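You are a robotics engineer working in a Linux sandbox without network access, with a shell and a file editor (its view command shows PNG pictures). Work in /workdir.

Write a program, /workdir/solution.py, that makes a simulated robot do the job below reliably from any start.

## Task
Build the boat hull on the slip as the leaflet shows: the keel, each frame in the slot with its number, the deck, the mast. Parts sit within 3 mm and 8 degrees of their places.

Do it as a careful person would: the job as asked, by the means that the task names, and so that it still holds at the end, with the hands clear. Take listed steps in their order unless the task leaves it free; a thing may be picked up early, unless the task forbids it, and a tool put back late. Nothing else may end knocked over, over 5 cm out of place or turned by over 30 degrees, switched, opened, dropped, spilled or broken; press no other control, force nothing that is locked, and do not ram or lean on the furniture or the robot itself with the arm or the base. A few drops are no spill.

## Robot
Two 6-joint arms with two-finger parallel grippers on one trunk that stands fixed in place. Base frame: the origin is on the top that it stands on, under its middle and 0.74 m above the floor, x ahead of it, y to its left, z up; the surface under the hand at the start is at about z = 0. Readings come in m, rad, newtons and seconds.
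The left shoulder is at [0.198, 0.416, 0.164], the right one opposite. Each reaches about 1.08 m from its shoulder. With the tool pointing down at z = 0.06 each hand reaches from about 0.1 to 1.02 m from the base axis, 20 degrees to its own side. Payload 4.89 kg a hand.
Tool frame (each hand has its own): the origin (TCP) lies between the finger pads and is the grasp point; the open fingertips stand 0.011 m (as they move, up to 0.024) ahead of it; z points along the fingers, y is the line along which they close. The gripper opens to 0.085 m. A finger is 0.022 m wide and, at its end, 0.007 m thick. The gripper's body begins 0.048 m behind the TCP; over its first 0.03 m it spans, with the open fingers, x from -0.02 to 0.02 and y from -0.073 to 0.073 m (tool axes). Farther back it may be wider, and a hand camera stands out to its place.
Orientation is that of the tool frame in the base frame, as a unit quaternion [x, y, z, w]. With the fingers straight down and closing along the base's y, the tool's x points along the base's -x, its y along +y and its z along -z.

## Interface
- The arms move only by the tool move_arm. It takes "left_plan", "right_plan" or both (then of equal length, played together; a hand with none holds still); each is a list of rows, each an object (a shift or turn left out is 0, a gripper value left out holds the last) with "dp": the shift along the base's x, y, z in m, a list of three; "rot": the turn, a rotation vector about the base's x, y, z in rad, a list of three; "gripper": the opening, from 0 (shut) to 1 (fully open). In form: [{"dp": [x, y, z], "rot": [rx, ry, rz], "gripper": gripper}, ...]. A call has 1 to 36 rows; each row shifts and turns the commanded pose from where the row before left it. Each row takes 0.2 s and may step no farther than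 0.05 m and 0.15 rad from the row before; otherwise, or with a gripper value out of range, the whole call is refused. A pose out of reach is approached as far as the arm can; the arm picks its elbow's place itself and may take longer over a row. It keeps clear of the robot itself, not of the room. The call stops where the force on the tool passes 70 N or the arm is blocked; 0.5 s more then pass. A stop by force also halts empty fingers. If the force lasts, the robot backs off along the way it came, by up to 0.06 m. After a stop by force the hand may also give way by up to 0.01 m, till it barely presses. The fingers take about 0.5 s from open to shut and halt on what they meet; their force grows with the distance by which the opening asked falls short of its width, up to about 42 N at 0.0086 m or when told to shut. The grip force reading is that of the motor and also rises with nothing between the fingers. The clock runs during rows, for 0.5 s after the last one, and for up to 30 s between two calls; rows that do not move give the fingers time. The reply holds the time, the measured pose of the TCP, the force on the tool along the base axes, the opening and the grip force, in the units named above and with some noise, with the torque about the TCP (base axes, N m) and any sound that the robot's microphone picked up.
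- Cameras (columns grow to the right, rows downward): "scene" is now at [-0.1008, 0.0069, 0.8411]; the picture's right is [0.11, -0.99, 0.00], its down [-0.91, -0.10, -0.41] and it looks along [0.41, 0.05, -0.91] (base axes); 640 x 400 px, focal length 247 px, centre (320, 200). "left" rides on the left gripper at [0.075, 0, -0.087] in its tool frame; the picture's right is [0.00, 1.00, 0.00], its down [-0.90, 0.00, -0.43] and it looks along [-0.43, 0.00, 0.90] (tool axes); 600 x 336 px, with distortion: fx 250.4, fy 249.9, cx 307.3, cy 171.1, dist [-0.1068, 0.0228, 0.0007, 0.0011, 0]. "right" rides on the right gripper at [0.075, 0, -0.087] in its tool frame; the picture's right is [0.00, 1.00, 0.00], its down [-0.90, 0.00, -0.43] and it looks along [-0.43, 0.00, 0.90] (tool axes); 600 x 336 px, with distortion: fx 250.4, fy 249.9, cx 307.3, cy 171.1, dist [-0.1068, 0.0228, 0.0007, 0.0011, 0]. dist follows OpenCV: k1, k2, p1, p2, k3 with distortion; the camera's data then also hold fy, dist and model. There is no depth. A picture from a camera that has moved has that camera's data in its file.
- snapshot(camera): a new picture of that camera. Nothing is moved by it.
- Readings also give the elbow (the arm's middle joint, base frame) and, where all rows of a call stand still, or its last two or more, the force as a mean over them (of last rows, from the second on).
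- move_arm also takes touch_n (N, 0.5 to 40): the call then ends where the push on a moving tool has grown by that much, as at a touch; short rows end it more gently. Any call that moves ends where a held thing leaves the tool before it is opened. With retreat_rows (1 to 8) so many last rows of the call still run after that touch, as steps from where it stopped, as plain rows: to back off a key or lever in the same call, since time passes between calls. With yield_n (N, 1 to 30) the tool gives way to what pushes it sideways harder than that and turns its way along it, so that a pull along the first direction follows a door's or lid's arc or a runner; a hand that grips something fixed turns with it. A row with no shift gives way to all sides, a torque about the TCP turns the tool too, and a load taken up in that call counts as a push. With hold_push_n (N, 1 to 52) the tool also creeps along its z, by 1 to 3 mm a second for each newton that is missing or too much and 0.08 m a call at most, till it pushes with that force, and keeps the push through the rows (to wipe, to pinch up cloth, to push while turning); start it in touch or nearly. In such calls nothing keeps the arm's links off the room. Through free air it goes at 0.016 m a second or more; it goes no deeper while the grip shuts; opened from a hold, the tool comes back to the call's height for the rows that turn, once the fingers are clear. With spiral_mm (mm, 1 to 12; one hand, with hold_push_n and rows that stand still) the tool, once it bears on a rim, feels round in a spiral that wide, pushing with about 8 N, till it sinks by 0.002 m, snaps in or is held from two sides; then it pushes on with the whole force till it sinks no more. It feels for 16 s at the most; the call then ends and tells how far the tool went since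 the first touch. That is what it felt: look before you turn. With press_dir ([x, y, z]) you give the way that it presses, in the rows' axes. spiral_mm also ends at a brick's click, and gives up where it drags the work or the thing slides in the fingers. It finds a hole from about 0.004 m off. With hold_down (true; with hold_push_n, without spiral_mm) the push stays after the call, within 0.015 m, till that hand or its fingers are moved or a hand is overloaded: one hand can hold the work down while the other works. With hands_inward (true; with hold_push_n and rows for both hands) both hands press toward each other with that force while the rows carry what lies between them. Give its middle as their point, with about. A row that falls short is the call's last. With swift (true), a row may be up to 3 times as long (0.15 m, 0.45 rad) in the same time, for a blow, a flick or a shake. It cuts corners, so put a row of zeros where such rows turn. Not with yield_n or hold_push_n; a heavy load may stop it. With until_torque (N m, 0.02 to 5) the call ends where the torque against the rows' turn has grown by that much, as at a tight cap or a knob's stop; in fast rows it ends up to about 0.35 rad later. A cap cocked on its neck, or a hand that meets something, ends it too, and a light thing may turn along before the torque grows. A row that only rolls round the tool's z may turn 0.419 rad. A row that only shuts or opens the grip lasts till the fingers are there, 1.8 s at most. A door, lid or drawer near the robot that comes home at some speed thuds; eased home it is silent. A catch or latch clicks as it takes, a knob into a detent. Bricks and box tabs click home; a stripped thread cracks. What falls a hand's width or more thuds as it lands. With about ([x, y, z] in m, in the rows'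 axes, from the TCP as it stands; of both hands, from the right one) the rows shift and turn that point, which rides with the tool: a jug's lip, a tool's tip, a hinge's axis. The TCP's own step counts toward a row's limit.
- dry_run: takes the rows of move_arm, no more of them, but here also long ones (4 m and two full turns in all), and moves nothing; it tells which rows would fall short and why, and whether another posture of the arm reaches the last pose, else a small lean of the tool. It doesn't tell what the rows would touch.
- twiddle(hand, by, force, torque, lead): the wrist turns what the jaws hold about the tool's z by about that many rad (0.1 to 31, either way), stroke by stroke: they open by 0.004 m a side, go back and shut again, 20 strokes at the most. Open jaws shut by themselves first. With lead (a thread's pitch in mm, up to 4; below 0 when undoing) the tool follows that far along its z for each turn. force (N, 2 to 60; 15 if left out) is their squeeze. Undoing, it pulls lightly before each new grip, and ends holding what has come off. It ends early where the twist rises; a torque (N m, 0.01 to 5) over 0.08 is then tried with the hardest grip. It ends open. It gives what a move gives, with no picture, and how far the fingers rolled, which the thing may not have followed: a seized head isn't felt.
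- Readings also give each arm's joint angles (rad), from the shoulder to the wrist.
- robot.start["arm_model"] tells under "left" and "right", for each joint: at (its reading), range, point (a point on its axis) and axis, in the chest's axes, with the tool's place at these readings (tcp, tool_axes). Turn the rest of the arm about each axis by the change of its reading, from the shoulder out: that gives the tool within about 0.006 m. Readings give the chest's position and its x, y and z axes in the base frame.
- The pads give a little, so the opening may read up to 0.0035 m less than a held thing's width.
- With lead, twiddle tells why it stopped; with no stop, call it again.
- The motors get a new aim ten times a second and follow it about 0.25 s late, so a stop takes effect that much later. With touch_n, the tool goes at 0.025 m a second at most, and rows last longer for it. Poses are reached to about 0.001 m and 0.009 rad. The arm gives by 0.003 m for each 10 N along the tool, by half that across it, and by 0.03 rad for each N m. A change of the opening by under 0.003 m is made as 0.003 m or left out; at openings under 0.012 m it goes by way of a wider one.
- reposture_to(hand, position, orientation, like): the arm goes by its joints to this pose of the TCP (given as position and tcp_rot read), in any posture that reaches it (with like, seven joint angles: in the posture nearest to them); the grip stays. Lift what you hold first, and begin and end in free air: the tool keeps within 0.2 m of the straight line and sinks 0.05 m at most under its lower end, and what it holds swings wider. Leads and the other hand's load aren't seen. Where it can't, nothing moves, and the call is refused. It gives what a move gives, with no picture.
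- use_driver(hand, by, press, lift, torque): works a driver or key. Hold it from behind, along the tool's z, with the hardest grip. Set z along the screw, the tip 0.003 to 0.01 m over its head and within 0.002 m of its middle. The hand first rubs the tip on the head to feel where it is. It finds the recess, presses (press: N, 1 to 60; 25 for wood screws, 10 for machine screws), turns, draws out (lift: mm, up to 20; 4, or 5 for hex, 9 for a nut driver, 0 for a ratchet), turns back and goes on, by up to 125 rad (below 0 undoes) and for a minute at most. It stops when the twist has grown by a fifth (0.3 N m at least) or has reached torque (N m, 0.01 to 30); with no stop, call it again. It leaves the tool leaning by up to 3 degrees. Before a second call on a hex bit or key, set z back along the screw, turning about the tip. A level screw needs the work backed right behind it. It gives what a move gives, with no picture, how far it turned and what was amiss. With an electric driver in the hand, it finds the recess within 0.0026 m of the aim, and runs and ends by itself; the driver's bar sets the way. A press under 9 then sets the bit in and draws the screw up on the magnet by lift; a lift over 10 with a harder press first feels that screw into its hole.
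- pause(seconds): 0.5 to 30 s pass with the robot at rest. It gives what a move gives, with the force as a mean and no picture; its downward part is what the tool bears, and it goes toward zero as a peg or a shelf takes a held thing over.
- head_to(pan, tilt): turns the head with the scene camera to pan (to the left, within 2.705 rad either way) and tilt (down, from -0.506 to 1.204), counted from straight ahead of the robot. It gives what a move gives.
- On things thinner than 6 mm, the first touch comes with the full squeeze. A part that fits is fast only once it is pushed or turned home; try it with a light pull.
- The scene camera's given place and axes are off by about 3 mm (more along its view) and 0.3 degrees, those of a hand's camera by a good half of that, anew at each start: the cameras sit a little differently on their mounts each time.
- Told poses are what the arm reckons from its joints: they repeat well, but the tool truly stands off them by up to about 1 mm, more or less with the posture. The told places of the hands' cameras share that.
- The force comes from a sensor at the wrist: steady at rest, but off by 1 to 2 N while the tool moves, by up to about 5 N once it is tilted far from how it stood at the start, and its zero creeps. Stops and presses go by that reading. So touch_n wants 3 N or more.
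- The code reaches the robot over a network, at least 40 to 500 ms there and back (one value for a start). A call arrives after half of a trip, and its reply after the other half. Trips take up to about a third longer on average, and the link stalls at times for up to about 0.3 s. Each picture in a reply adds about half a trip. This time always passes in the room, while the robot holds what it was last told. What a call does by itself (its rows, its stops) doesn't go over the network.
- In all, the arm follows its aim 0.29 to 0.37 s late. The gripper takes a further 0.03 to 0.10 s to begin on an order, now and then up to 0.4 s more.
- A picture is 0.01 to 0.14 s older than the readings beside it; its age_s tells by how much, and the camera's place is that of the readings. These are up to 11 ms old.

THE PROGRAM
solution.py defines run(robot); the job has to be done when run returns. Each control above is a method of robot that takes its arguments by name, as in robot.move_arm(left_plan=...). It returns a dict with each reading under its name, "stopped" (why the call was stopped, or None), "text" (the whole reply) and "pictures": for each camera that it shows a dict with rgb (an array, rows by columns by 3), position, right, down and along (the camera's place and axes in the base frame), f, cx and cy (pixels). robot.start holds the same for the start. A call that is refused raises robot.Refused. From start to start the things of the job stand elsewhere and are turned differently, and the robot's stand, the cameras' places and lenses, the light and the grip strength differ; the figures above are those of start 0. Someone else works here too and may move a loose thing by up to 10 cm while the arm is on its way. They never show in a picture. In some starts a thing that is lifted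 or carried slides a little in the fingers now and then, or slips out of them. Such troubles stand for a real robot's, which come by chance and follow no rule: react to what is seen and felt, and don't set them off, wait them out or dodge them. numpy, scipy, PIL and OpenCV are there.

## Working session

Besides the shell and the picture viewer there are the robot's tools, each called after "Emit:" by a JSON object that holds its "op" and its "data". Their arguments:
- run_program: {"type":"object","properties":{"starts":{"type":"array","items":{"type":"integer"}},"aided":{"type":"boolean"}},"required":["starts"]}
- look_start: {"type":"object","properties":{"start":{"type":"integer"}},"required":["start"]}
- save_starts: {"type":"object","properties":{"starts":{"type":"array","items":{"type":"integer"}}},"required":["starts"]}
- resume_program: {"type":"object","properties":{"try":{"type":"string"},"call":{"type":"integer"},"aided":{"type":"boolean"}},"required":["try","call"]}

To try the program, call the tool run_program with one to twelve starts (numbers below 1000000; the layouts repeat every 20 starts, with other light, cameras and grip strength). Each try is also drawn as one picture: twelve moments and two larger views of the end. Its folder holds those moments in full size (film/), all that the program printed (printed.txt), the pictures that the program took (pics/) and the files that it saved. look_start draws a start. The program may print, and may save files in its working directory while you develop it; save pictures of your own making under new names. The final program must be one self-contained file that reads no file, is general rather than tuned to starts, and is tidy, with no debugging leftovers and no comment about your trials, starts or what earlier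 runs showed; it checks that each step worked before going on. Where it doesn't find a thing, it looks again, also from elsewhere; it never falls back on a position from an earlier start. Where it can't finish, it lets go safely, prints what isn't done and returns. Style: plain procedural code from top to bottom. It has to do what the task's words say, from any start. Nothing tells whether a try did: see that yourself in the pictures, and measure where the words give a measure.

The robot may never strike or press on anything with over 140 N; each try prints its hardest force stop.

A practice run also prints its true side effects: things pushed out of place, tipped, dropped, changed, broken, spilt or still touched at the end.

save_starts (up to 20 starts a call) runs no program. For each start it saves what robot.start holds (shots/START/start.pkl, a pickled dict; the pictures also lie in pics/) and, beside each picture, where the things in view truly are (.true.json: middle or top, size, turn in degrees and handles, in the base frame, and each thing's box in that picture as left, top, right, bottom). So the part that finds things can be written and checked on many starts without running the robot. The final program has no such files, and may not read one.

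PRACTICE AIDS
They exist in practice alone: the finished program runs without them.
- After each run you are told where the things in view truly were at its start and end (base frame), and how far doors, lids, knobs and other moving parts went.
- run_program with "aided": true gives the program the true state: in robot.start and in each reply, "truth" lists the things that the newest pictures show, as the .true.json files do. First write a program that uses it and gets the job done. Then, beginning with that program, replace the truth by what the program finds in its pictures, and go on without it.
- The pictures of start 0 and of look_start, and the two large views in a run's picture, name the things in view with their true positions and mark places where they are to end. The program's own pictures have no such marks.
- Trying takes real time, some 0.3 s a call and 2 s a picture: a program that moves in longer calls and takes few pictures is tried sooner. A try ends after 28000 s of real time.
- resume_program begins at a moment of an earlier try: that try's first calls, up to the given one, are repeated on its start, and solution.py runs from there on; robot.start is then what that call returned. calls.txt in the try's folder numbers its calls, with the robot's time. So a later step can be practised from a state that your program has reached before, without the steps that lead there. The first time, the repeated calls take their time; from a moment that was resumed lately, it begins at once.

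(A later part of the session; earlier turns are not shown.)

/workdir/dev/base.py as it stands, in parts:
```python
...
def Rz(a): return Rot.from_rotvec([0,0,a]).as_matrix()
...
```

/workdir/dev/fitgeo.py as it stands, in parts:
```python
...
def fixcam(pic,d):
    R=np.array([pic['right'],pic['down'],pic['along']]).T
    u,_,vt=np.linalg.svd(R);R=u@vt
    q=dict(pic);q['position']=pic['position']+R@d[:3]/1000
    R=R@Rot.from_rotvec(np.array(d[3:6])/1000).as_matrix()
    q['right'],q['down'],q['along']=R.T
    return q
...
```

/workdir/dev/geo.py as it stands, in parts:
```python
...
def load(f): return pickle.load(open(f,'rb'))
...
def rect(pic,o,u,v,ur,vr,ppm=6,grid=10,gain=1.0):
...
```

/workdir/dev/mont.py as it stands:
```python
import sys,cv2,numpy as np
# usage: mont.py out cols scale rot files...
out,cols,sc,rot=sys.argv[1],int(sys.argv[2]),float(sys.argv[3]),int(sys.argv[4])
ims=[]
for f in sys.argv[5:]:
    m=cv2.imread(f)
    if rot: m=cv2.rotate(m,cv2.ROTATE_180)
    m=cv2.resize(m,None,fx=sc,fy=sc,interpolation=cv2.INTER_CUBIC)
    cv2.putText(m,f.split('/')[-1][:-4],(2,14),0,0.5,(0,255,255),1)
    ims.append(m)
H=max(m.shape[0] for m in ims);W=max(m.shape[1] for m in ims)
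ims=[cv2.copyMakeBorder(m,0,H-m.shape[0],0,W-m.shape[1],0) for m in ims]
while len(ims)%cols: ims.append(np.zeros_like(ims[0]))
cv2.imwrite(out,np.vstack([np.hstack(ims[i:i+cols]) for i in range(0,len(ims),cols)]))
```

```bash
cd /workdir; R=runs/005_start19; head -64 $R/printed.txt | sed 's/the commanded pose is now the measured one//' | cut -c1-190; python3 dev/mont.py tmp/a.png 3 1 1 $R/k_above.png $R/k_grip.png $R/k_held.png $R/k_over.png $R/k_in.png $R/k_done.png "$R/stern frame_above.png" "$R/stern frame_held.png" "$R/stern frame_show.png" "$R/aft frame_back.png" "$R/aft frame_over.png" "$R/fore frame_done.png"
```

```text
a 3.5 [0.3352, -0.215, 0.1497] [-0.002  0.     0.   ] F [0.5, 0.1, 0.3] T [-0.01, 0.08, 0.01] gap 0.0296 0.1 None
[ 0.3353 -0.2147  0.15  ]
zero 4.4 [0.3353, -0.2146, 0.15] [ 0.    -0.002  0.   ] F [0.6, 0.0, 0.4] T [0.01, 0.09, 0.01] gap 0.0296 0.1 None
zero 5.3 [0.3353, -0.2146, 0.15] [ 0.    -0.002  0.   ] F [0.5, -0.1, 0.2] T [0.03, 0.08, 0.01] gap 0.0296 0.0 None
[0.001, 0, 0] 6.3 [0.3363, -0.2147, 0.1502] [ 0.    -0.002  0.   ] F [0.5, 0.1, -0.4] T [0.01, 0.07, 0.0] gap 0.0296 0.1 None
[0.0003, 0, 0] 7.2 [0.3363, -0.2147, 0.1502] [ 0.    -0.002  0.   ] F [0.2, 0.0, 0.2] T [0.01, 0.02, 0.0] gap 0.0296 0.0 None
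[0, 0.0005, 0] 8.2 [0.3363, -0.2136, 0.1498] [ 0.002 -0.002  0.   ] F [0.5, 0.3, 0.2] T [-0.02, 0.08, 0.01] gap 0.0296 0.0 None
[0, 0, 0.002] 9.1 [0.3364, -0.2136, 0.152] [0. 0. 0.] F [0.3, 0.1, -0.2] T [0.01, 0.07, 0.0] gap 0.0296 0.0 None
pause 10.8 [0.3364, -0.2136, 0.1519] [ 0.    -0.002  0.   ] F [0.4, 0.2, -0.1] T [-0.02, 0.07, 0.0] gap 0.0296 0.0 None
down 12.6 [0.3356, -0.2156, 0.0602] [ 0.002 -0.002  0.   ] F [0.0, 0.3, 0.1] T [-0.05, 0.0, 0.01] gap 0.0296 0.1 None
down 13.6 [0.3357, -0.2145, 0.0606] [ 0.    -0.002  0.   ] F [0.2, 0.0, -0.1] T [0.0, 0.02, -0.01] gap 0.0296 0.1 None
grip 14.9 [0.3356, -0.2146, 0.0606] [0.002 0.006 0.   ] F [0.3, 0.1, 0.2] T [-0.01, 0.02, 0.0] gap 0.006 28.9 None
   truth boat keel ([0.366, -0.215, 0.051], 0.0, 0, [0.008, 0.093])
up 16.7 [0.3351, -0.2147, 0.0904] [ 0.    -0.002  0.   ] F [0.2, 0.3, -0.4] T [-0.02, 0.04, -0.02] gap 0.006 28.8 None
up 17.9 [0.3357, -0.214, 0.1696] [ 0.    -0.004  0.   ] F [0.0, 0.1, -1.2] T [0.0, 0.0, -0.01] gap 0.006 29.1 None
   truth boat keel ([0.366, -0.214, 0.16], 0.0, 1, [0.116, 0.204])
over 21.9 [0.3584, 0.0251, 0.1698] [0.0032 0.0024 0.0017] F [0.0, -0.1, -0.7] T [0.03, -0.02, 0.02] gap 0.006 28.6 None
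   truth boat keel ([0.35, -0.004, 0.16], -106.0, 0, [0.117, 0.203])
over 23.3 [0.3582, 0.0253, 0.1103] [ 0.0048  0.0036 -0.0027] F [0.2, 0.1, -0.6] T [0.02, 0.01, 0.0] gap 0.006 29.0 None
over 24.2 [0.3594, 0.0251, 0.1101] [-0.0048 -0.0036 -0.0011] F [0.2, 0.3, -0.6] T [-0.01, 0.02, 0.01] gap 0.006 28.2 None
   truth boat keel ([0.351, -0.004, 0.1], -106.0, 1, [0.056, 0.144])
in 26.2 [0.3579, 0.0252, 0.0898] [ 0.0048  0.0036 -0.0027] F [0.0, 0.3, -0.5] T [-0.02, 0.01, 0.01] gap 0.006 28.3 None
in 27.4 [0.3586, 0.0248, 0.0799] [-0.0036 -0.0052  0.0045] F [-0.6, -0.9, -1.4] T [-0.06, 0.07, 0.06] gap 0.006 28.7 None
in 28.4 [0.3588, 0.0249, 0.0759] [ 0.0016  0.0012 -0.0027] F [-1.6, -3.6, 0.3] T [-0.02, -0.04, 0.02] gap 0.006 28.1 None
in 29.3 [0.3584, 0.0251, 0.0699] [ 0.0016  0.0012 -0.0027] F [-0.7, -3.8, 0.8] T [-0.02, 0.05, -0.01] gap 0.006 29.2 None
in 30.3 [0.3584, 0.0252, 0.0657] [0.0016 0.0012 0.0045] F [-0.8, -3.1, 1.1] T [-0.03, 0.11, 0.13] gap 0.006 28.9 None
in 31.2 [0.3586, 0.0252, 0.0645] [-0.0004 -0.0028  0.0017] F [-3.0, -3.4, 6.1] T [-0.21, 0.21, 0.07] gap 0.006 29.4 None
   truth boat keel ([0.35, -0.004, 0.055], -106.0, 0, [0.012, 0.097])
grip 33.7 [0.3585, 0.0252, 0.0644] [-0.0004 -0.0028  0.0017] F [0.2, 0.5, 0.1] T [-0.06, 0.03, 0.02] gap 0.03 0.0 None
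   truth boat keel ([0.35, -0.004, 0.055], -106.0, 0, [0.012, 0.097])
f above 44.4 [0.3042, 0.2782, 0.1495] [ 0.001   0.0017 -0.0026] F [-0.1, -0.1, 0.2] T [-0.01, -0.02, 0.02] gap 0.0256 0.1 None
f at 46.9 [0.305, 0.2779, 0.075] [-0.0065 -0.0031  0.0073] F [0.2, 0.3, 0.3] T [-0.04, 0.03, 0.01] gap 0.0256 0.1 None
grip 48.0 [0.3048, 0.2779, 0.0759] [-0.0065 -0.0031  0.0073] F [0.5, 0.6, 0.3] T [-0.09, 0.03, 0.0] gap 0.006 28.9 None
up 49.4 [0.3046, 0.2781, 0.1058] [ 0.0048  0.0041 -0.0026] F [0.2, 0.3, -0.8] T [-0.04, 0.03, -0.03] gap 0.006 28.9 None
up 50.5 [0.3053, 0.2775, 0.186] [-0.0065 -0.0031 -0.0026] F [0.1, 0.0, -0.6] T [-0.01, 0.01, 0.02] gap 0.006 28.8 None
   truth stern frame ([0.305, 0.278, 0.148], -62.0, 0, [0.118, 0.178])
   truth stern frame ([0.36, 0.1, 0.162], 0.0, 1, [0.132, 0.192])
stern frame_show [0.36  0.012 0.246] [0.3589, 0.0125, 0.2462] [0.457, -0.117, 0.0, 2.129, 2.297, 1.042, -1.035]
   truth stern frame ([0.36, 0.101, 0.162], 0.0, 1, [0.132, 0.192])
over 62.2 [0.3771, 0.0884, 0.1453] [-0.0014  0.0042  0.0037] F [-0.1, 0.1, 0.1] T [0.0, -0.02, 0.02] gap 0.006 29.1 None
   truth stern frame ([0.377, 0.088, 0.108], -16.0, 1, [0.077, 0.138])
in 64.2 [0.3763, 0.0896, 0.1246] [-0.0008 -0.0059 -0.0045] F [0.2, -0.2, 0.6] T [0.06, 0.02, 0.01] gap 0.006 29.3 None
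in 65.5 [0.3763, 0.0885, 0.1104] [-0.0014  0.0042  0.0037] F [0.3, -0.1, 0.3] T [0.07, 0.04, 0.01] gap 0.006 29.4 None
in 66.7 [0.3775, 0.0886, 0.1001] [ 0.0068 -0.009  -0.0045] F [-1.0, 0.5, 1.1] T [0.0, 0.0, 0.0] gap 0.006 28.8 None
in 67.7 [0.3769, 0.0886, 0.0958] [ 0.002  -0.0003  0.0037] F [-2.0, -1.3, 8.5] T [-0.02, 0.15, 0.03] gap 0.006 28.8 None
grip 69.5 [0.3768, 0.0886, 0.0958] [-0.002   0.0003  0.0037] F [-0.2, 0.1, 0.4] T [-0.01, -0.04, 0.01] gap 0.0208 0.0 None
   truth stern frame ([0.377, 0.089, 0.058], -16.0, 0, [0.028, 0.088])
f above 73.3 [0.345, 0.3, 0.1489] [0.0014 0.0062 0.0046] F [0.2, -0.4, -0.7] T [0.08, 0.0, 0.01] gap 0.026 0.1 None
f at 75.9 [0.3454, 0.2998, 0.0756] [-0.001  -0.0017  0.0001] F [0.4, 1.0, 0.2] T [-0.14, 0.05, 0.0] gap 0.026 0.2 None
grip 77.2 [0.3454, 0.3007, 0.0753] [-0.001  -0.0017  0.0001] F [0.2, 0.3, 0.2] T [-0.05, 0.02, -0.01] gap 0.006 29.3 None
up 78.6 [0.3449, 0.3007, 0.1051] [-0.001  -0.0017  0.0001] F [-0.1, 0.4, 0.0] T [-0.05, -0.04, 0.02] gap 0.006 29.2 None
up 79.7 [0.3459, 0.3005, 0.1856] [0.0014 0.0062 0.0001] F [0.0, 0.1, -0.8] T [-0.02, -0.01, 0.0] gap 0.006 29.4 None
   truth aft frame ([0.346, 0.3, 0.148], -62.0, 0, [0.118, 0.178])
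   truth aft frame ([0.361, 0.099, 0.162], 0.0, 0, [0.132, 0.192])
aft frame_show [0.36  0.012 0.246] [0.3598, 0.0119, 0.2467] [0.454, -0.119, 0.0, 2.131, 2.3, 1.04, -1.042]
   truth aft frame ([0.361, 0.099, 0.162], 0.0, 0, [0.132, 0.192])
over 100.5 [0.3645, 0.0465, 0.1445] [-0.0062 -0.0011  0.0057] F [-0.2, 0.9, 0.0] T [-0.11, -0.02, 0.04] gap 0.006 29.4 None
   truth aft frame ([0.365, 0.047, 0.107], -16.0, 0, [0.077, 0.137])
in 102.6 [0.365, 0.0465, 0.1255] [ 0.004  -0.0006 -0.0022] F [-0.1, 0.2, 0.4] T [-0.03, -0.03, 0.02] gap 0.006 29.2 None
in 104.0 [0.3651, 0.0462, 0.1101] [ 0.004  -0.0006 -0.0022] F [-0.4, -0.1, 0.5] T [0.02, -0.04, 0.03] gap 0.006 29.3 None
in 105.2 [0.3646, 0.0463, 0.0997] [-0.0059  0.0008  0.0057] F [-0.4, 0.2, 0.1] T [0.0, 0.0, 0.02] gap 0.006 29.1 None
in 106.2 [0.3648, 0.0466, 0.0955] [ 0.0017 -0.0023 -0.0045] F [-1.4, 0.9, 5.9] T [0.09, 0.04, 0.0] gap 0.006 28.7 None
grip 108.0 [0.3647, 0.0466, 0.0954] [ 0.0037 -0.0025 -0.0045] F [0.0, 0.1, 0.7] T [-0.01, -0.03, 0.0] gap 0.0208 0.1 None
   truth aft frame ([0.364, 0.046, 0.058], -16.0, 0, [0.028, 0.088])
```

View /workdir/tmp/a.png

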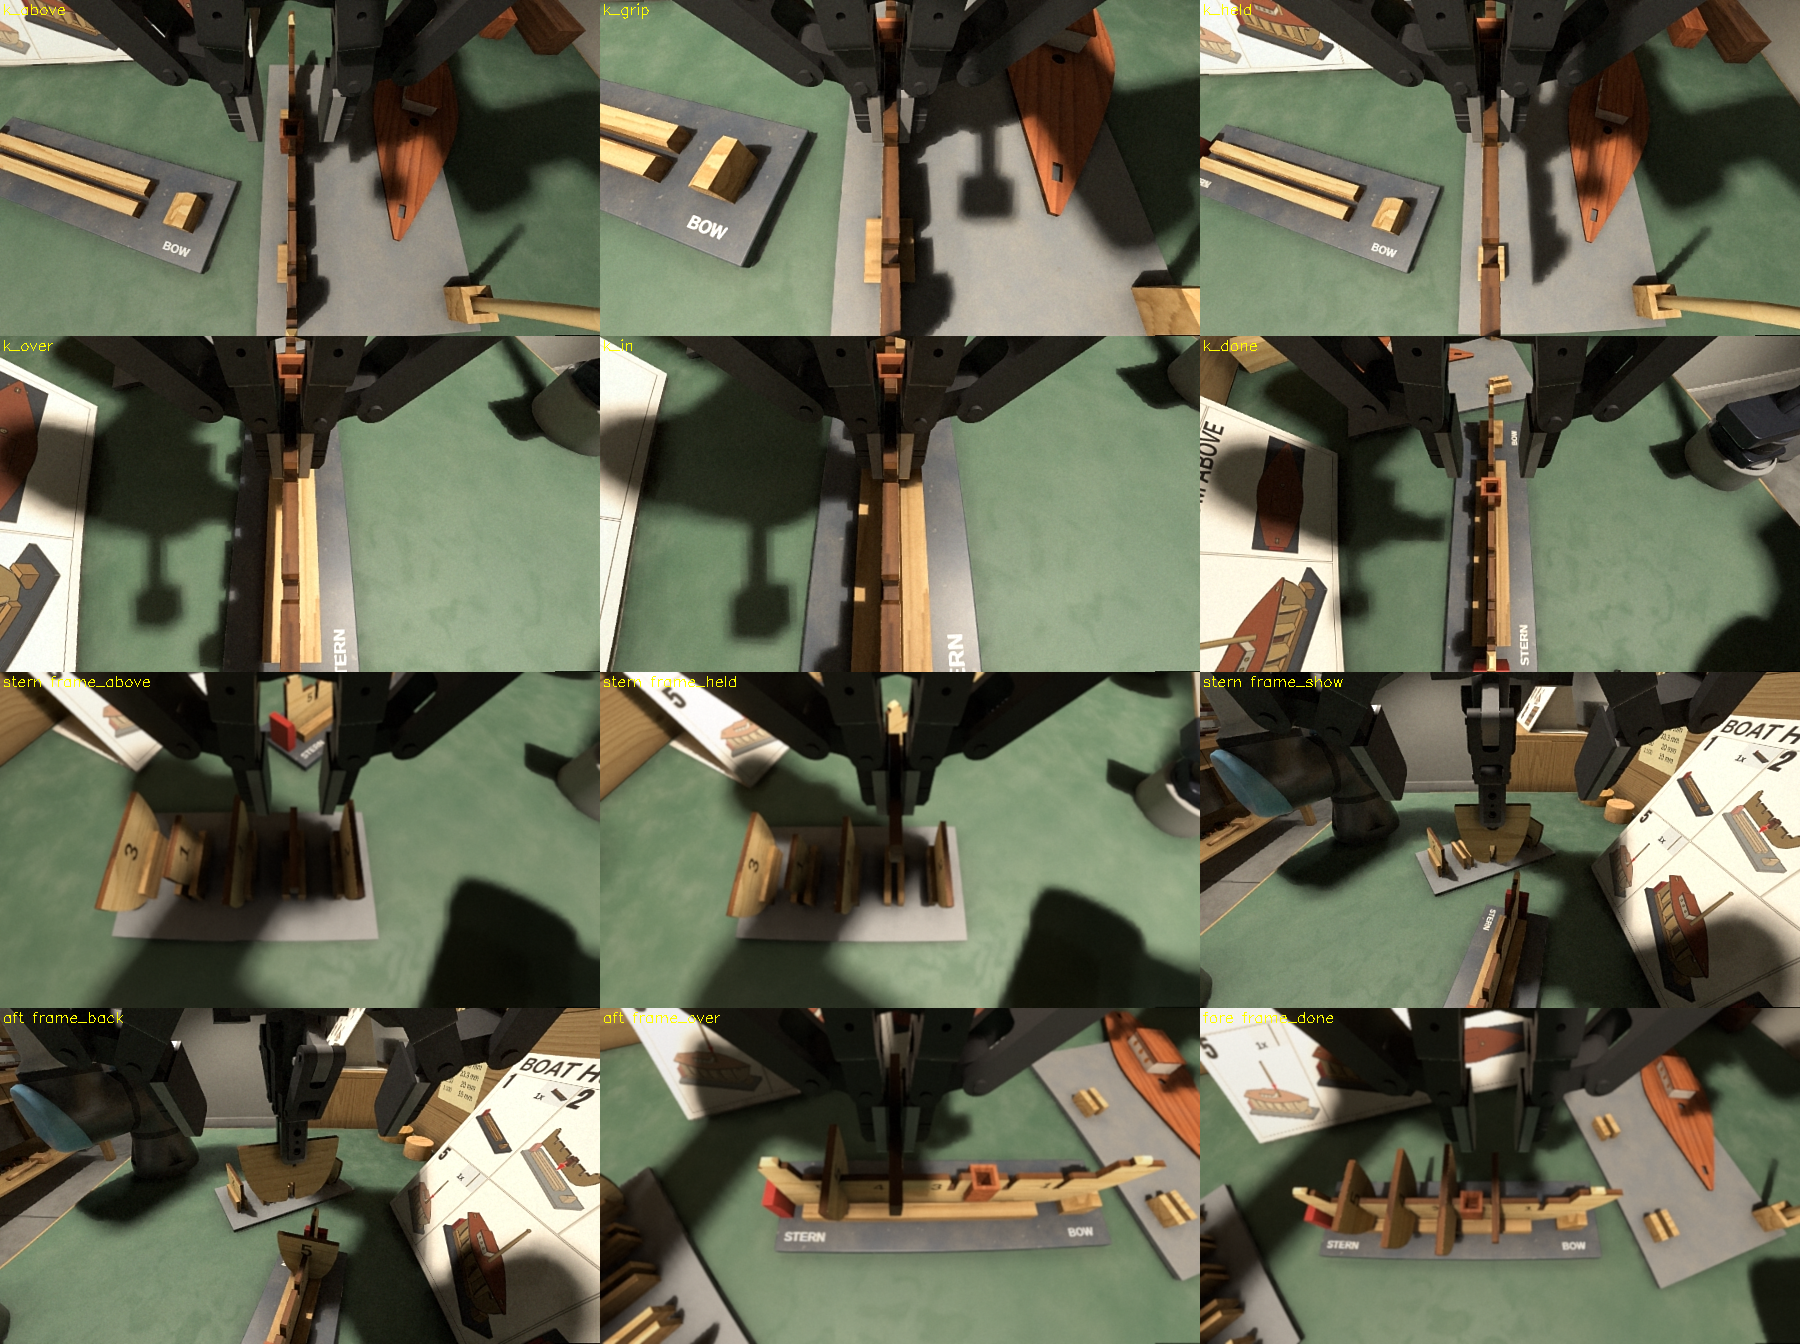

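```bash
cd /workdir/dev; cat > g2.py <<'EOF'
from g1 import *
par,cams,names=pickle.load(open('/workdir/tmp/g1.pkl','rb'))
C=np.array([par['c%d'%j] for j in range(6)])
A=Rz(np.radians(par['da'])); c=np.array([par['dx'],par['dy'],12.2])/1000
p=cams[[i for i,n in enumerate(names) if 'deck_all2' in n][0]]
a=np.hstack([rect(p,c,A[:,0],A[:,1],r,(-15,15),ppm=12,grid=5) for r in [(-155,-115),(-15,25),(105,155)]])
p=cams[[i for i,n in enumerate(names) if 'deck_side' in n][0]]
b=np.hstack([rect(p,c,A[:,0],A[:,1],r,(-15,15),ppm=12,grid=5,gain=1.4) for r in [(-155,-115),(-15,25),(105,155)]])
ims=[]
for n,x in(('stern',0.360),('aft',0.361),('midship',0.36),('fore',0.36)):
    p=fixcam(load('/workdir/runs/005_start19/%s frame_show.pkl'%n),C)
    t=[t for t in p['truth'] if t['name']==n+' frame'][0];print(t)
    ims.append(rect(p,np.array(t['centre'])-[0,0.003,0.03],[1,0,0],[0,0,1],(-55,55),(-5,65),ppm=7,gain=1.5))
d=np.vstack([np.hstack(ims[:2]),np.hstack(ims[2:])]);d=cv2.copyMakeBorder(d,0,0,0,a.shape[1]-d.shape[1],0)
cv2.imwrite('/workdir/tmp/a.png',np.vstack([a,b,d]))
ims=[]
for n in('mast_top','mast_all'):
    p=fixcam(load(R+n+'.pkl'),C)
    ims.append(rect(p,[0.239,-0.36,0],[1,0,0],[0,0,1],(-25,25),(-5,200),ppm=5,gain=1.6))
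p=fixcam(load('/workdir/runs/005_start19/k_held.pkl'),C)
ims.append(rect(p,[0.239,-0.36,0],[1,0,0],[0,0,1],(-25,25),(-5,200),ppm=5,gain=1.3))
cv2.imwrite('/workdir/tmp/b.png',np.hstack(ims))
EOF
python3 g2.py
```

```text
{'name': 'stern frame', 'centre': [0.36, 0.101, 0.162], 'size': [0.066, 0.006, 0.06], 'yaw': 0.0, 'tilt': 1, 'foot_top_z': [0.132, 0.192]}
{'name': 'aft frame', 'centre': [0.361, 0.099, 0.162], 'size': [0.09, 0.006, 0.06], 'yaw': 0.0, 'tilt': 0, 'foot_top_z': [0.132, 0.192]}
{'name': 'midship frame', 'centre': [0.359, 0.101, 0.16], 'size': [0.1, 0.006, 0.06], 'yaw': 0.0, 'tilt': 0, 'foot_top_z': [0.13, 0.19]}
{'name': 'fore frame', 'centre': [0.36, 0.1, 0.16], 'size': [0.08, 0.006, 0.06], 'yaw': 0.0, 'tilt': 0, 'foot_top_z': [0.13, 0.19]}
```

View /workdir/tmp/a.png

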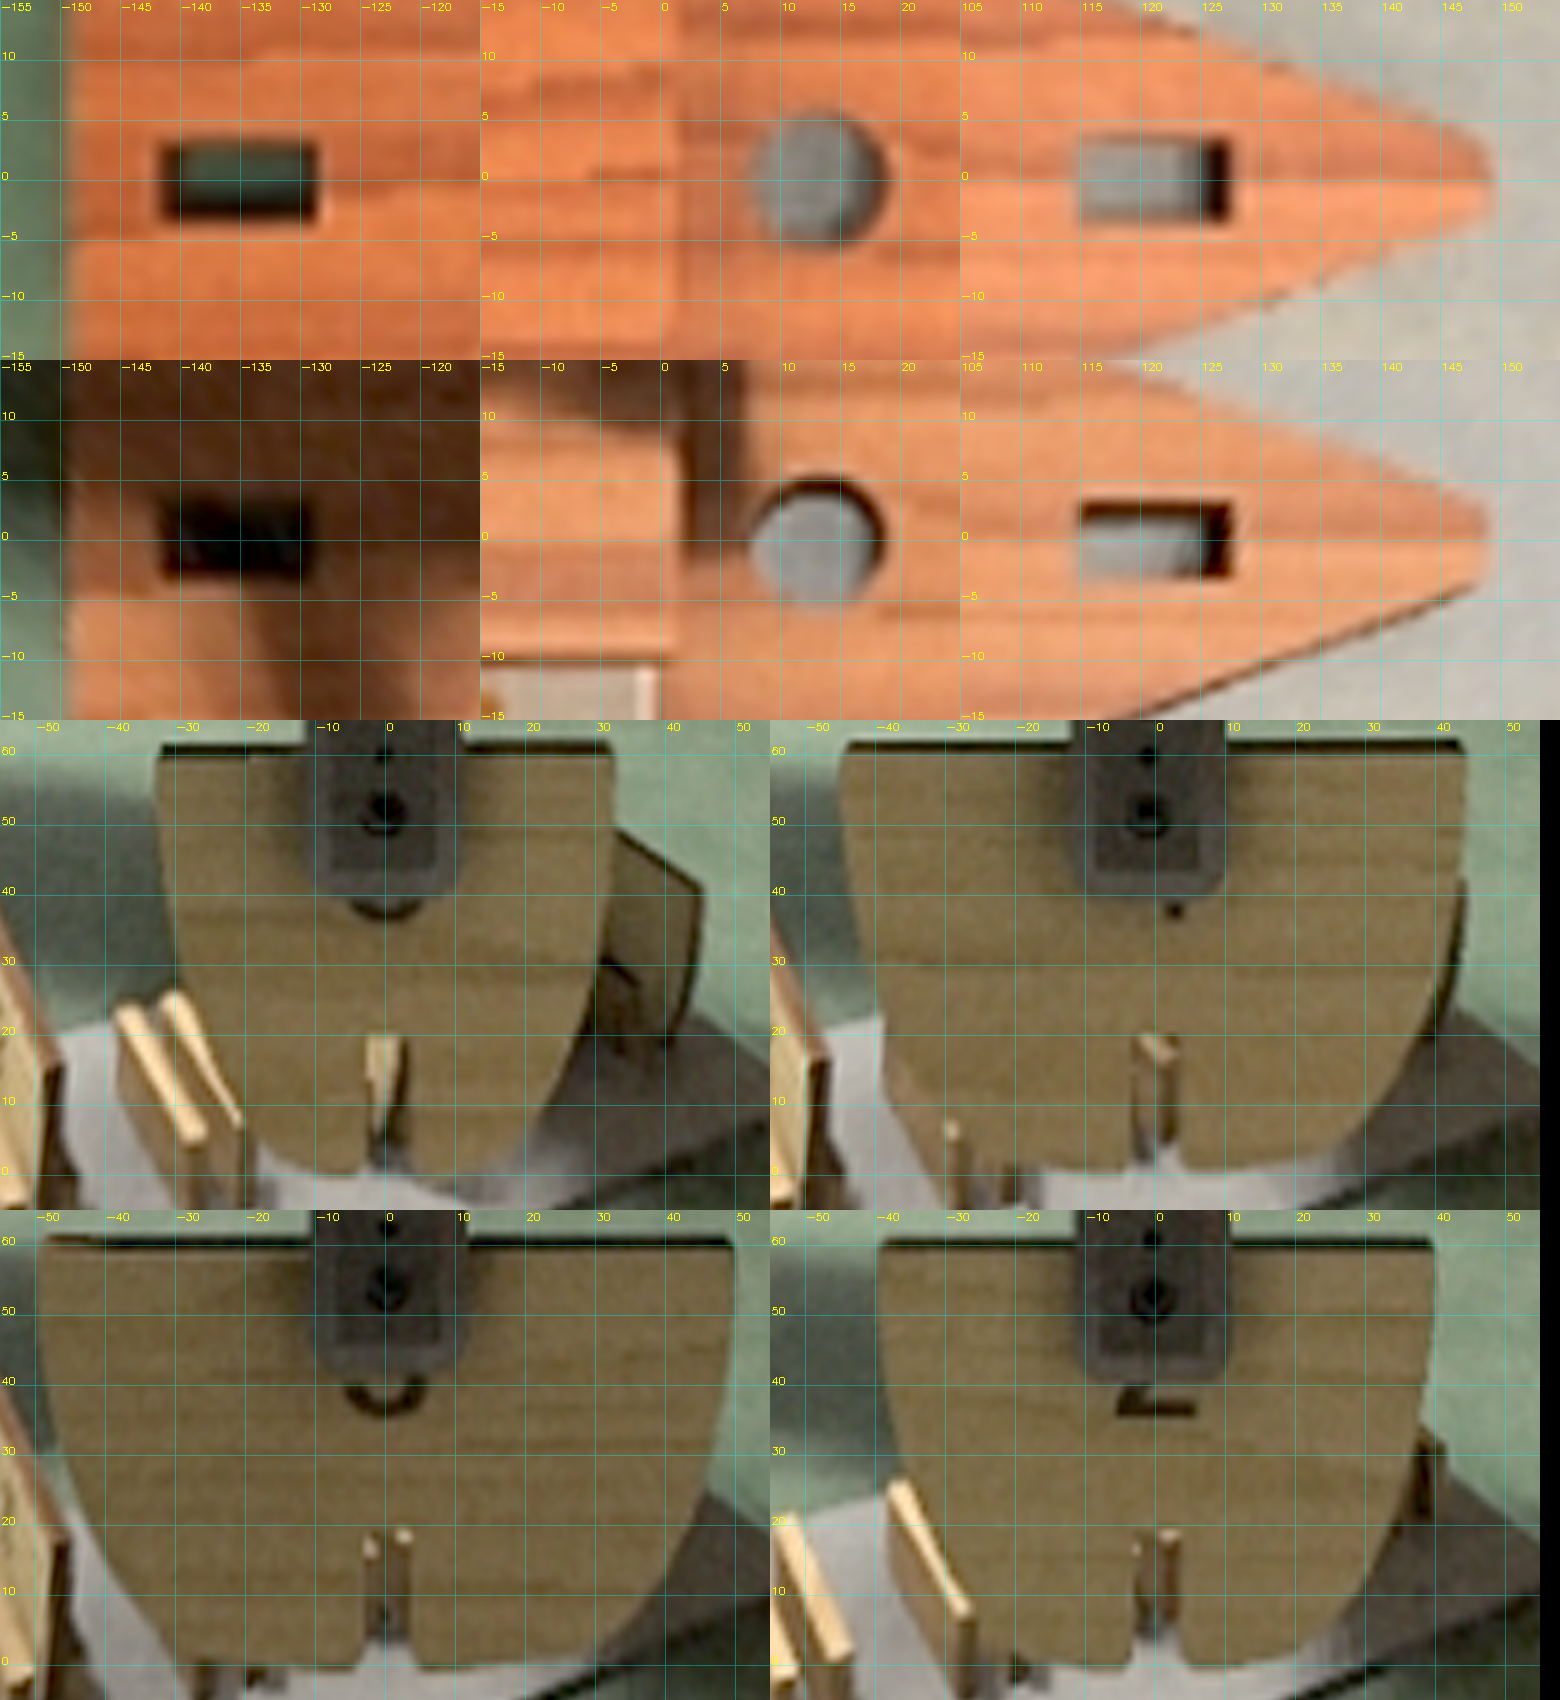

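View /workdir/tmp/b.png

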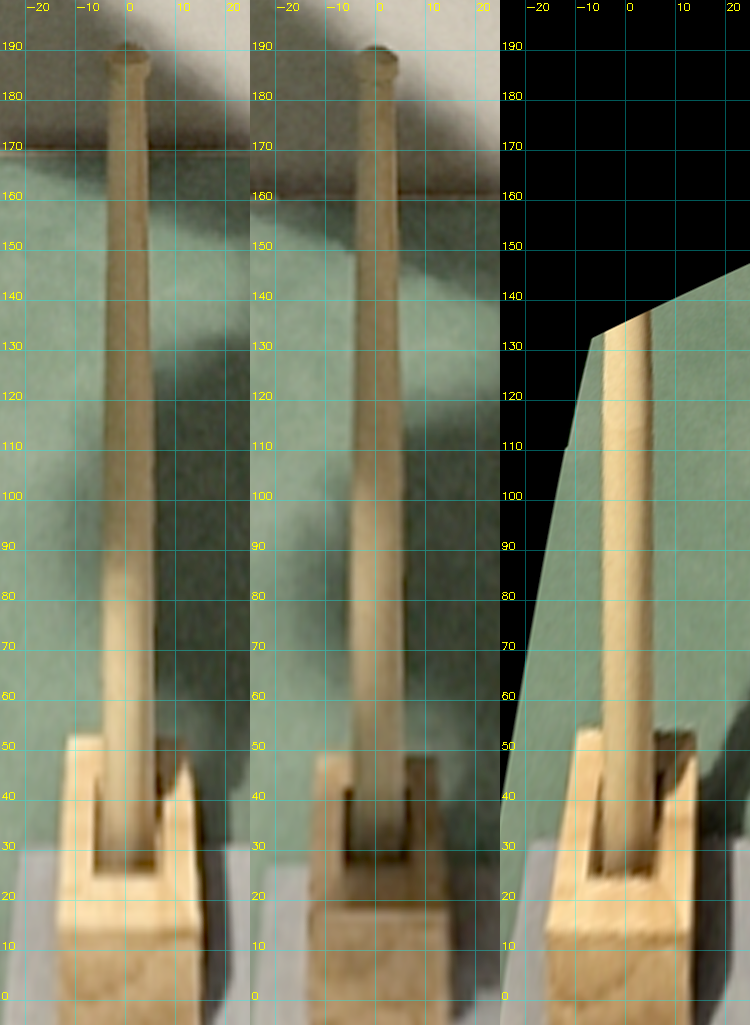

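```bash
cd /workdir; cat > dev/e4.py <<'EOF'
import numpy as np, cv2, pickle, json
from scipy.spatial.transform import Rotation as Rot
def Rz(a): return Rot.from_rotvec([0,0,a]).as_matrix()
def Ry(a): return Rot.from_rotvec([0,a,0]).as_matrix()
DOWN=np.diag([-1.,1.,-1.])
def ori(yaw,tilt=0): return Rz(yaw)@Ry(-tilt)@DOWN
S={}; CMD={}
LOG=open('log.txt','w')
def log(*a): print(*a,file=LOG,flush=True)
def pose(h):
    r=S['last']; return np.array(r[h+'_position']), Rot.from_quat(r[h+'_tcp_rot']).as_matrix()
def truth(r): return {x['name']:x for x in r['truth'] if x['name']!='leaflet'}
def call(robot,h,rows,**kw):
    r=S['last']=robot.move_arm(**{h+'_plan':rows},**kw)
    if 'commanded pose is now' in r['text'] or r['stopped']:
        CMD[h][0:2]=pose(h); log('  STOP',r['stopped'], '|' ,[l for l in r['text'].split('\n') if ':' not in l or 'sound' in l or 'heard' in l])
    snd=[k for k in r if 'sound' in k or 'hear' in k or 'micro' in k]
    if snd: log('  SOUND',[(k,r[k]) for k in snd])
    for k,t in truth(r).items():
        o=S['T'].get(k)
        if o and k!=S.get('held') and (np.linalg.norm(np.subtract(o['centre'],t['centre']))>0.0025 or abs(o['yaw']-t['yaw'])%358>1): log('  MOVED',r['t'],k,o['centre'],o['yaw'],'->',t['centre'],t['yaw'],t['tilt'])
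        S['T'][k]=t
    if S.get('held') in truth(r):
        t=truth(r)[S['held']];p,R=pose(h)
        log('    t',r['t'],'tcp',r[h+'_position'],'inhand',np.round(R.T@(t['centre']-p)*1000,1),'yaw',round((t['yaw']-np.degrees(CMD[h][2])+90)%180-90,1),'tilt',t['tilt'],'gap',r[h+'_finger_gap'],r[h+'_finger_force'],'F',r[h+'_wrist_force'])
    return r
def go(robot,h,p,yaw=None,tilt=0,grip=None,step=0.045,**kw):
    p0,R0,y0,t0=CMD[h]
    if yaw is None: yaw=y0
    dp=np.array(p)-p0
    n=int(max(1,np.ceil(np.linalg.norm(dp)/step),np.ceil(np.hypot(yaw-y0,tilt-t0)/0.135)))
    rows=[]
    for i in range(1,n+1):
        R=ori(y0+(yaw-y0)*i/n,t0+(tilt-t0)*i/n)
        row={'dp':list(map(float,dp/n)),'rot':list(map(float,Rot.from_matrix(R@R0.T).as_rotvec()))}
        if grip is not None: row['gripper']=grip
        rows.append(row); R0=R
    CMD[h]=[np.array(p,float),R0,yaw,tilt]
    for i in range(0,n,36):
        r=call(robot,h,rows[i:i+36],**kw)
        if r['stopped']:
            j=r[h+'_joint angles']; CMD[h][2]=(j[0]-j[6])*(1 if h=='right' else -1); break
    return r
def snap(robot,h,name):
    r=robot.snapshot(camera=h); pic=dict(r['pictures'][h]); pic['truth']=r.get('truth')
    if h!='scene': pic['tcp']=pose(h); pic['gap']=S['last'][h+'_finger_gap']
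    S['n']=S.get('n',0)+1; name='%03d_%s'%(S['n'],name.replace(' ','_'))
    pickle.dump(pic,open(name+'.pkl','wb')); cv2.imwrite(name+'.png',pic['rgb'][:,:,::-1])
    return pic
def W(t,x,y,z):
    c=t['centre']; return np.array([c[0],c[1],0])+Rz(np.radians(t['yaw']))@[x,y,z]
def mid(h,p):
    s=1 if h=='right' else -1
    d=np.array([p[0]-0.06,s*p[1]+0.42]); return s*(np.arctan2(d[1],d[0])-np.arcsin(0.127/np.linalg.norm(d)))
def near(a,c): return c+(a-c+np.pi)%(2*np.pi)-np.pi
def choose(h,p,a,q,b,flips):
    o=[(near(a+f,mid(h,p)),near(b+g,mid(h,q))) for f,g in flips]
    return min(o,key=lambda x:max(abs(x[0]-mid(h,p)),abs(x[1]-mid(h,q))))
def transfer(robot,h,name,x,z,op,dyaw,tx,tz,carry,flips):
    for attempt in range(3):
        snap(robot,'scene','scene'); call(robot,h,[{}])
        t=S['T'][name]; s=S['T']['building slip']
        log('==',name,t['centre'],t['yaw'],t['tilt'])
        if t['tilt']>10: return False
        q=W(s,tx,0,tz)
        a,b=choose(h,W(t,x,0,z),np.radians(t['yaw']),q,np.radians(s['yaw'])+dyaw,flips)
        go(robot,h,np.r_[CMD[h][0][:2],max(0.24,z+0.1)])
        go(robot,h,W(t,x,0,max(0.24,z+0.1)),a,grip=op); snap(robot,h,name+' high')
        go(robot,h,W(t,x,0,z+0.06),a); snap(robot,h,name+' above'); call(robot,h,[{}])
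        t=S['T'][name]; a=near(np.radians(t['yaw'])+np.pi*np.round((a-np.radians(t['yaw']))/np.pi),a)
        go(robot,h,W(t,x,0,z+0.06),a)
        go(robot,h,W(t,x,0,z),a,step=0.025)
        S['held']=name
        r=call(robot,h,[{'gripper':0}])
        p=CMD[h][0]
        if not(go(robot,h,p+[0,0,0.03],step=0.01)['stopped'] or go(robot,h,np.r_[p[:2],carry])['stopped']):
            snap(robot,h,name+' held')
            if not go(robot,h,np.r_[q[:2],carry],b)['stopped'] and not go(robot,h,q+[0,0,0.06 if 'mast' in name else 0.04],b)['stopped']:
                snap(robot,h,name+' over')
                t=truth(S['last']).get(name)
                r=go(robot,h,q-[0,0,0.002],b,touch_n=15)
                log('  end dz',round((pose(h)[0][2]-tz)*1000,1))
                call(robot,h,[{'gripper':op}])
                S['held']=None
                go(robot,h,np.r_[q[:2],max(0.24,tz+0.06)]); snap(robot,h,name+' done'); call(robot,h,[{}])
                t=S['T'][name]; log('  placed',np.round(Rz(-np.radians(s['yaw']))@(t['centre']-W(s,0,0,0))*1000,1),t['yaw']-s['yaw'],t['tilt'])
                return True
        S['held']=None; S['last']=robot.pause(seconds=1); snap(robot,h,name+' lost')
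def run(robot):
    S['last']=robot.start; S['T']=truth(robot.start)
    for h in('left','right'): CMD[h]=[*pose(h),0,0]
    go(robot,'left',[0.45,0.40,0.33]); go(robot,'right',[0.45,-0.25,0.33])
    for h in('left','right'):
        go(robot,h,[0.42,0.25 if h=='left' else -0.25,0.3],tilt=-0.44); snap(robot,h,'survey');call(robot,h,[{}])
    go(robot,'left',[0.45,0.40,0.33])
    P=np.pi
    transfer(robot,'right','boat keel',-0.031,0.06,0.35,0,-0.0255,0.064,0.17,[(0,0),(P,P)])
    go(robot,'right',[0.45,-0.3,0.3],0)
    for name,x in (('bow',0.079),('fore',0.035),('midship',-0.009),('aft',-0.053),('stern',-0.097)):
        transfer(robot,'left',name+' frame',0,0.075,0.28,P/2,0.0055+x,0.095,0.185,[(0,0),(0,P),(P,0),(P,P)])
    go(robot,'left',[0.45,0.40,0.33],0)
    transfer(robot,'right','boat deck',-0.025,0.036,0.8,0,-0.0195,0.116,0.17,[(0,0),(P,P)])
    transfer(robot,'right','boat mast',0,0.165,0.5,0,0.0185,0.20,0.30,[(f,g) for f in(0,P/2,P,-P/2) for g in(0,P/2,P,-P/2)])
    go(robot,'right',[0.4,-0.2,0.36]); snap(robot,'scene','end')
EOF
cp dev/e4.py solution.py
```

```text
(no output)
```

Emit:
{"op": "run_program", "data": {"starts": [19,0,5,8], "aided": true}}

```text
start 19: the program ran to its end; ended at 211 s after 186 calls; force stops 0; side effects: none; picture: runs/006_start19/film.png
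truly, at the start (base frame, m): building slip middle [0.351, 0.001, 0.025], turned -106.0 degrees; boat keel middle [0.366, -0.214, 0.051], turned 0.0 degrees; bow frame middle [0.386, 0.321, 0.038], turned -62.0 degrees; fore frame middle [0.264, 0.256, 0.038], turned -62.0 degrees; midship frame middle [0.427, 0.343, 0.038], turned -62.0 degrees; aft frame middle [0.345, 0.3, 0.038], turned -62.0 degrees; stern frame middle [0.305, 0.278, 0.038], turned -62.0 degrees; boat deck middle [0.435, -0.357, 0.021], turned 161.0 degrees; boat mast middle [0.239, -0.36, 0.099], turned -90.0 degrees; frame rack board middle [0.345, 0.3, 0.016], turned -62.0 degrees; leaflet middle [0.631, 0.047, 0.133], turned -91.0 degrees; pear bowl blank middle [0.68, 0.465, 0.021], turned -171.0 degrees; oak bowl blank middle [0.665, 0.585, 0.017], turned -126.0 degrees; keel and deck board middle [0.365, -0.28, 0.017], turned -90.0 degrees
truly, at the end (base frame, m): building slip middle [0.351, 0.001, 0.025], turned -106.0 degrees; boat keel middle [0.399, -0.09, 0.023], turned -50.0 degrees; bow frame middle [0.275, -0.049, 0.012], turned 90.0 degrees; fore frame middle [0.37, -0.012, 0.034], turned -28.0 degrees; midship frame middle [0.414, 0.019, 0.018], turned -29.0 degrees; aft frame middle [0.279, 0.096, 0.003], turned 68.0 degrees; stern frame middle [0.395, 0.102, 0.029], turned -14.0 degrees; boat deck middle [0.446, 0.041, 0.03], turned -113.0 degrees; boat mast middle [0.444, -0.033, 0.027], turned 82.0 degrees; frame rack board middle [0.344, 0.299, 0.016], turned -62.0 degrees; keel and deck board middle [0.365, -0.28, 0.017], turned -90.0 degrees; pear bowl blank middle [0.68, 0.465, 0.021], turned -171.0 degrees; oak bowl blank middle [0.665, 0.585, 0.017], turned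 -126.0 degrees; leaflet middle [0.631, 0.047, 0.133], turned -91.0 degrees

start 0: the program ran to its end; ended at 234 s after 209 calls; force stops 0; side effects: none; picture: runs/006_start0/film.png
truly, at the start (base frame, m): building slip middle [0.254, 0.055, 0.025], turned 21.0 degrees; boat keel middle [0.311, -0.145, 0.051], turned -8.0 degrees; bow frame middle [0.35, 0.434, 0.038], turned -91.0 degrees; fore frame middle [0.212, 0.436, 0.038], turned -91.0 degrees; midship frame middle [0.396, 0.434, 0.038], turned -91.0 degrees; aft frame middle [0.304, 0.435, 0.038], turned -91.0 degrees; stern frame middle [0.258, 0.435, 0.038], turned -91.0 degrees; boat deck middle [0.296, -0.236, 0.021], turned 172.0 degrees; boat mast middle [0.165, -0.272, 0.099], turned -98.0 degrees; leaflet middle [0.566, 0.163, 0.133], turned -95.0 degrees; leaflet middle [0.519, 1.035, 0.303], turned -90.0 degrees; keel and deck board middle [0.301, -0.21, 0.017], turned -98.0 degrees
truly, at the end (base frame, m): building slip middle [0.254, 0.055, 0.025], turned 21.0 degrees; boat keel middle [0.26, 0.057, 0.055], turned 20.0 degrees; bow frame middle [0.333, 0.084, 0.058], turned 111.0 degrees; fore frame middle [0.212, 0.436, 0.038], turned -91.0 degrees; midship frame middle [0.396, 0.434, 0.038], turned -91.0 degrees; aft frame middle [0.304, 0.435, 0.038], turned -91.0 degrees; stern frame middle [0.258, 0.435, 0.038], turned -91.0 degrees; boat deck middle [0.258, 0.06, 0.105], turned 21.0 degrees; boat mast middle [0.162, -0.273, 0.099], turned -107.0 degrees; keel and deck board middle [0.3, -0.213, 0.017], turned -96.0 degrees; leaflet middle [0.566, 0.163, 0.133], turned -95.0 degrees; lime spindle blank middle [0.613, -0.35, 0.023], turned -169.0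 degrees

start 5: the program ran to its end; ended at 225 s after 189 calls; force stops 0; side effects: none; picture: runs/006_start5/film.png
truly, at the start (base frame, m): building slip middle [0.314, 0.08, 0.025], turned -140.0 degrees; boat keel middle [0.366, -0.164, 0.051], turned 0.0 degrees; bow frame middle [0.384, 0.37, 0.038], turned -63.0 degrees; fore frame middle [0.26, 0.308, 0.038], turned -63.0 degrees; midship frame middle [0.425, 0.39, 0.038], turned -63.0 degrees; aft frame middle [0.342, 0.349, 0.038], turned -63.0 degrees; stern frame middle [0.301, 0.329, 0.038], turned -63.0 degrees; boat deck middle [0.364, -0.257, 0.021], turned 180.0 degrees; boat mast middle [0.239, -0.31, 0.099], turned -90.0 degrees; leaflet middle [0.618, 0.138, 0.133], turned -87.0 degrees; frame rack board middle [0.342, 0.349, 0.016], turned -63.0 degrees; keel and deck board middle [0.365, -0.23, 0.017], turned -90.0 degrees; pear bowl blank middle [0.68, 0.515, 0.021], turned -171.0 degrees; oak bowl blank middle [0.665, 0.635, 0.017], turned -126.0 degrees
truly, at the end (base frame, m): building slip middle [0.314, 0.08, 0.025], turned -140.0 degrees; boat keel middle [0.31, 0.077, 0.055], turned -140.0 degrees; bow frame middle [0.246, 0.023, 0.072], turned -50.0 degrees; fore frame middle [0.281, 0.052, 0.073], turned -50.0 degrees; midship frame middle [0.309, 0.075, 0.071], turned -49.0 degrees; aft frame middle [0.351, 0.111, 0.058], turned -50.0 degrees; stern frame middle [0.385, 0.139, 0.058], turned -50.0 degrees; boat deck middle [0.311, 0.078, 0.11], turned -140.0 degrees; boat mast middle [0.365, 0.121, 0.123], turned -72.0 degrees; frame rack board middle [0.342, 0.349, 0.016], turned -63.0 degrees; keel and deck board middle [0.365, -0.23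, 0.017], turned -90.0 degrees; leaflet middle [0.618, 0.138, 0.133], turned -87.0 degrees; pear bowl blank middle [0.68, 0.515, 0.021], turned -171.0 degrees; oak bowl blank middle [0.665, 0.635, 0.017], turned -126.0 degrees

start 8: the program ran to its end; ended at 217 s after 189 calls; force stops 0; side effects: none; picture: runs/006_start8/film.png
truly, at the start (base frame, m): building slip middle [0.33, 0.075, 0.025], turned -36.0 degrees; boat keel middle [0.335, -0.16, 0.051], turned 2.0 degrees; bow frame middle [0.406, 0.362, 0.038], turned -102.0 degrees; fore frame middle [0.271, 0.391, 0.038], turned -102.0 degrees; midship frame middle [0.451, 0.353, 0.038], turned -102.0 degrees; aft frame middle [0.361, 0.372, 0.038], turned -102.0 degrees; stern frame middle [0.316, 0.381, 0.038], turned -102.0 degrees; boat deck middle [0.386, -0.341, 0.019], turned -42.0 degrees; boat mast middle [0.213, -0.31, 0.099], turned -88.0 degrees; leaflet middle [0.619, 0.057, 0.133], turned -93.0 degrees; frame rack board middle [0.361, 0.372, 0.016], turned -102.0 degrees; pear bowl blank middle [0.68, 0.515, 0.021], turned -171.0 degrees; oak bowl blank middle [0.665, 0.635, 0.017], turned -126.0 degrees; keel and deck board middle [0.336, -0.226, 0.017], turned -88.0 degrees
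truly, at the end (base frame, m): building slip middle [0.33, 0.075, 0.025], turned -36.0 degrees; boat keel middle [0.335, 0.072, 0.055], turned -36.0 degrees; bow frame middle [0.398, 0.025, 0.058], turned -126.0 degrees; fore frame middle [0.363, 0.051, 0.058], turned -126.0 degrees; midship frame middle [0.327, 0.077, 0.058], turned -126.0 degrees; aft frame middle [0.292, 0.103, 0.058], turned -126.0 degrees; stern frame middle [0.257, 0.129, 0.058], turned -126.0 degrees; boat deck middle [0.335, 0.072, 0.101], turned -36.0 degrees; boat mast middle [0.345, 0.064, 0.135], turned 53.0 degrees; frame rack board middle [0.361, 0.372, 0.016], turned -102.0 degrees; keel and deck board middle [0.336, -0.226, 0.017], turned -88.0 degrees; pear bowl blank middle [0.68, 0.515, 0.021], turned -171.0 degrees; leaflet middle [0.619, 0.057, 0.133], turned -93.0 degrees; oak bowl blank middle [0.665, 0.635, 0.017], turned -126.0 degrees
```

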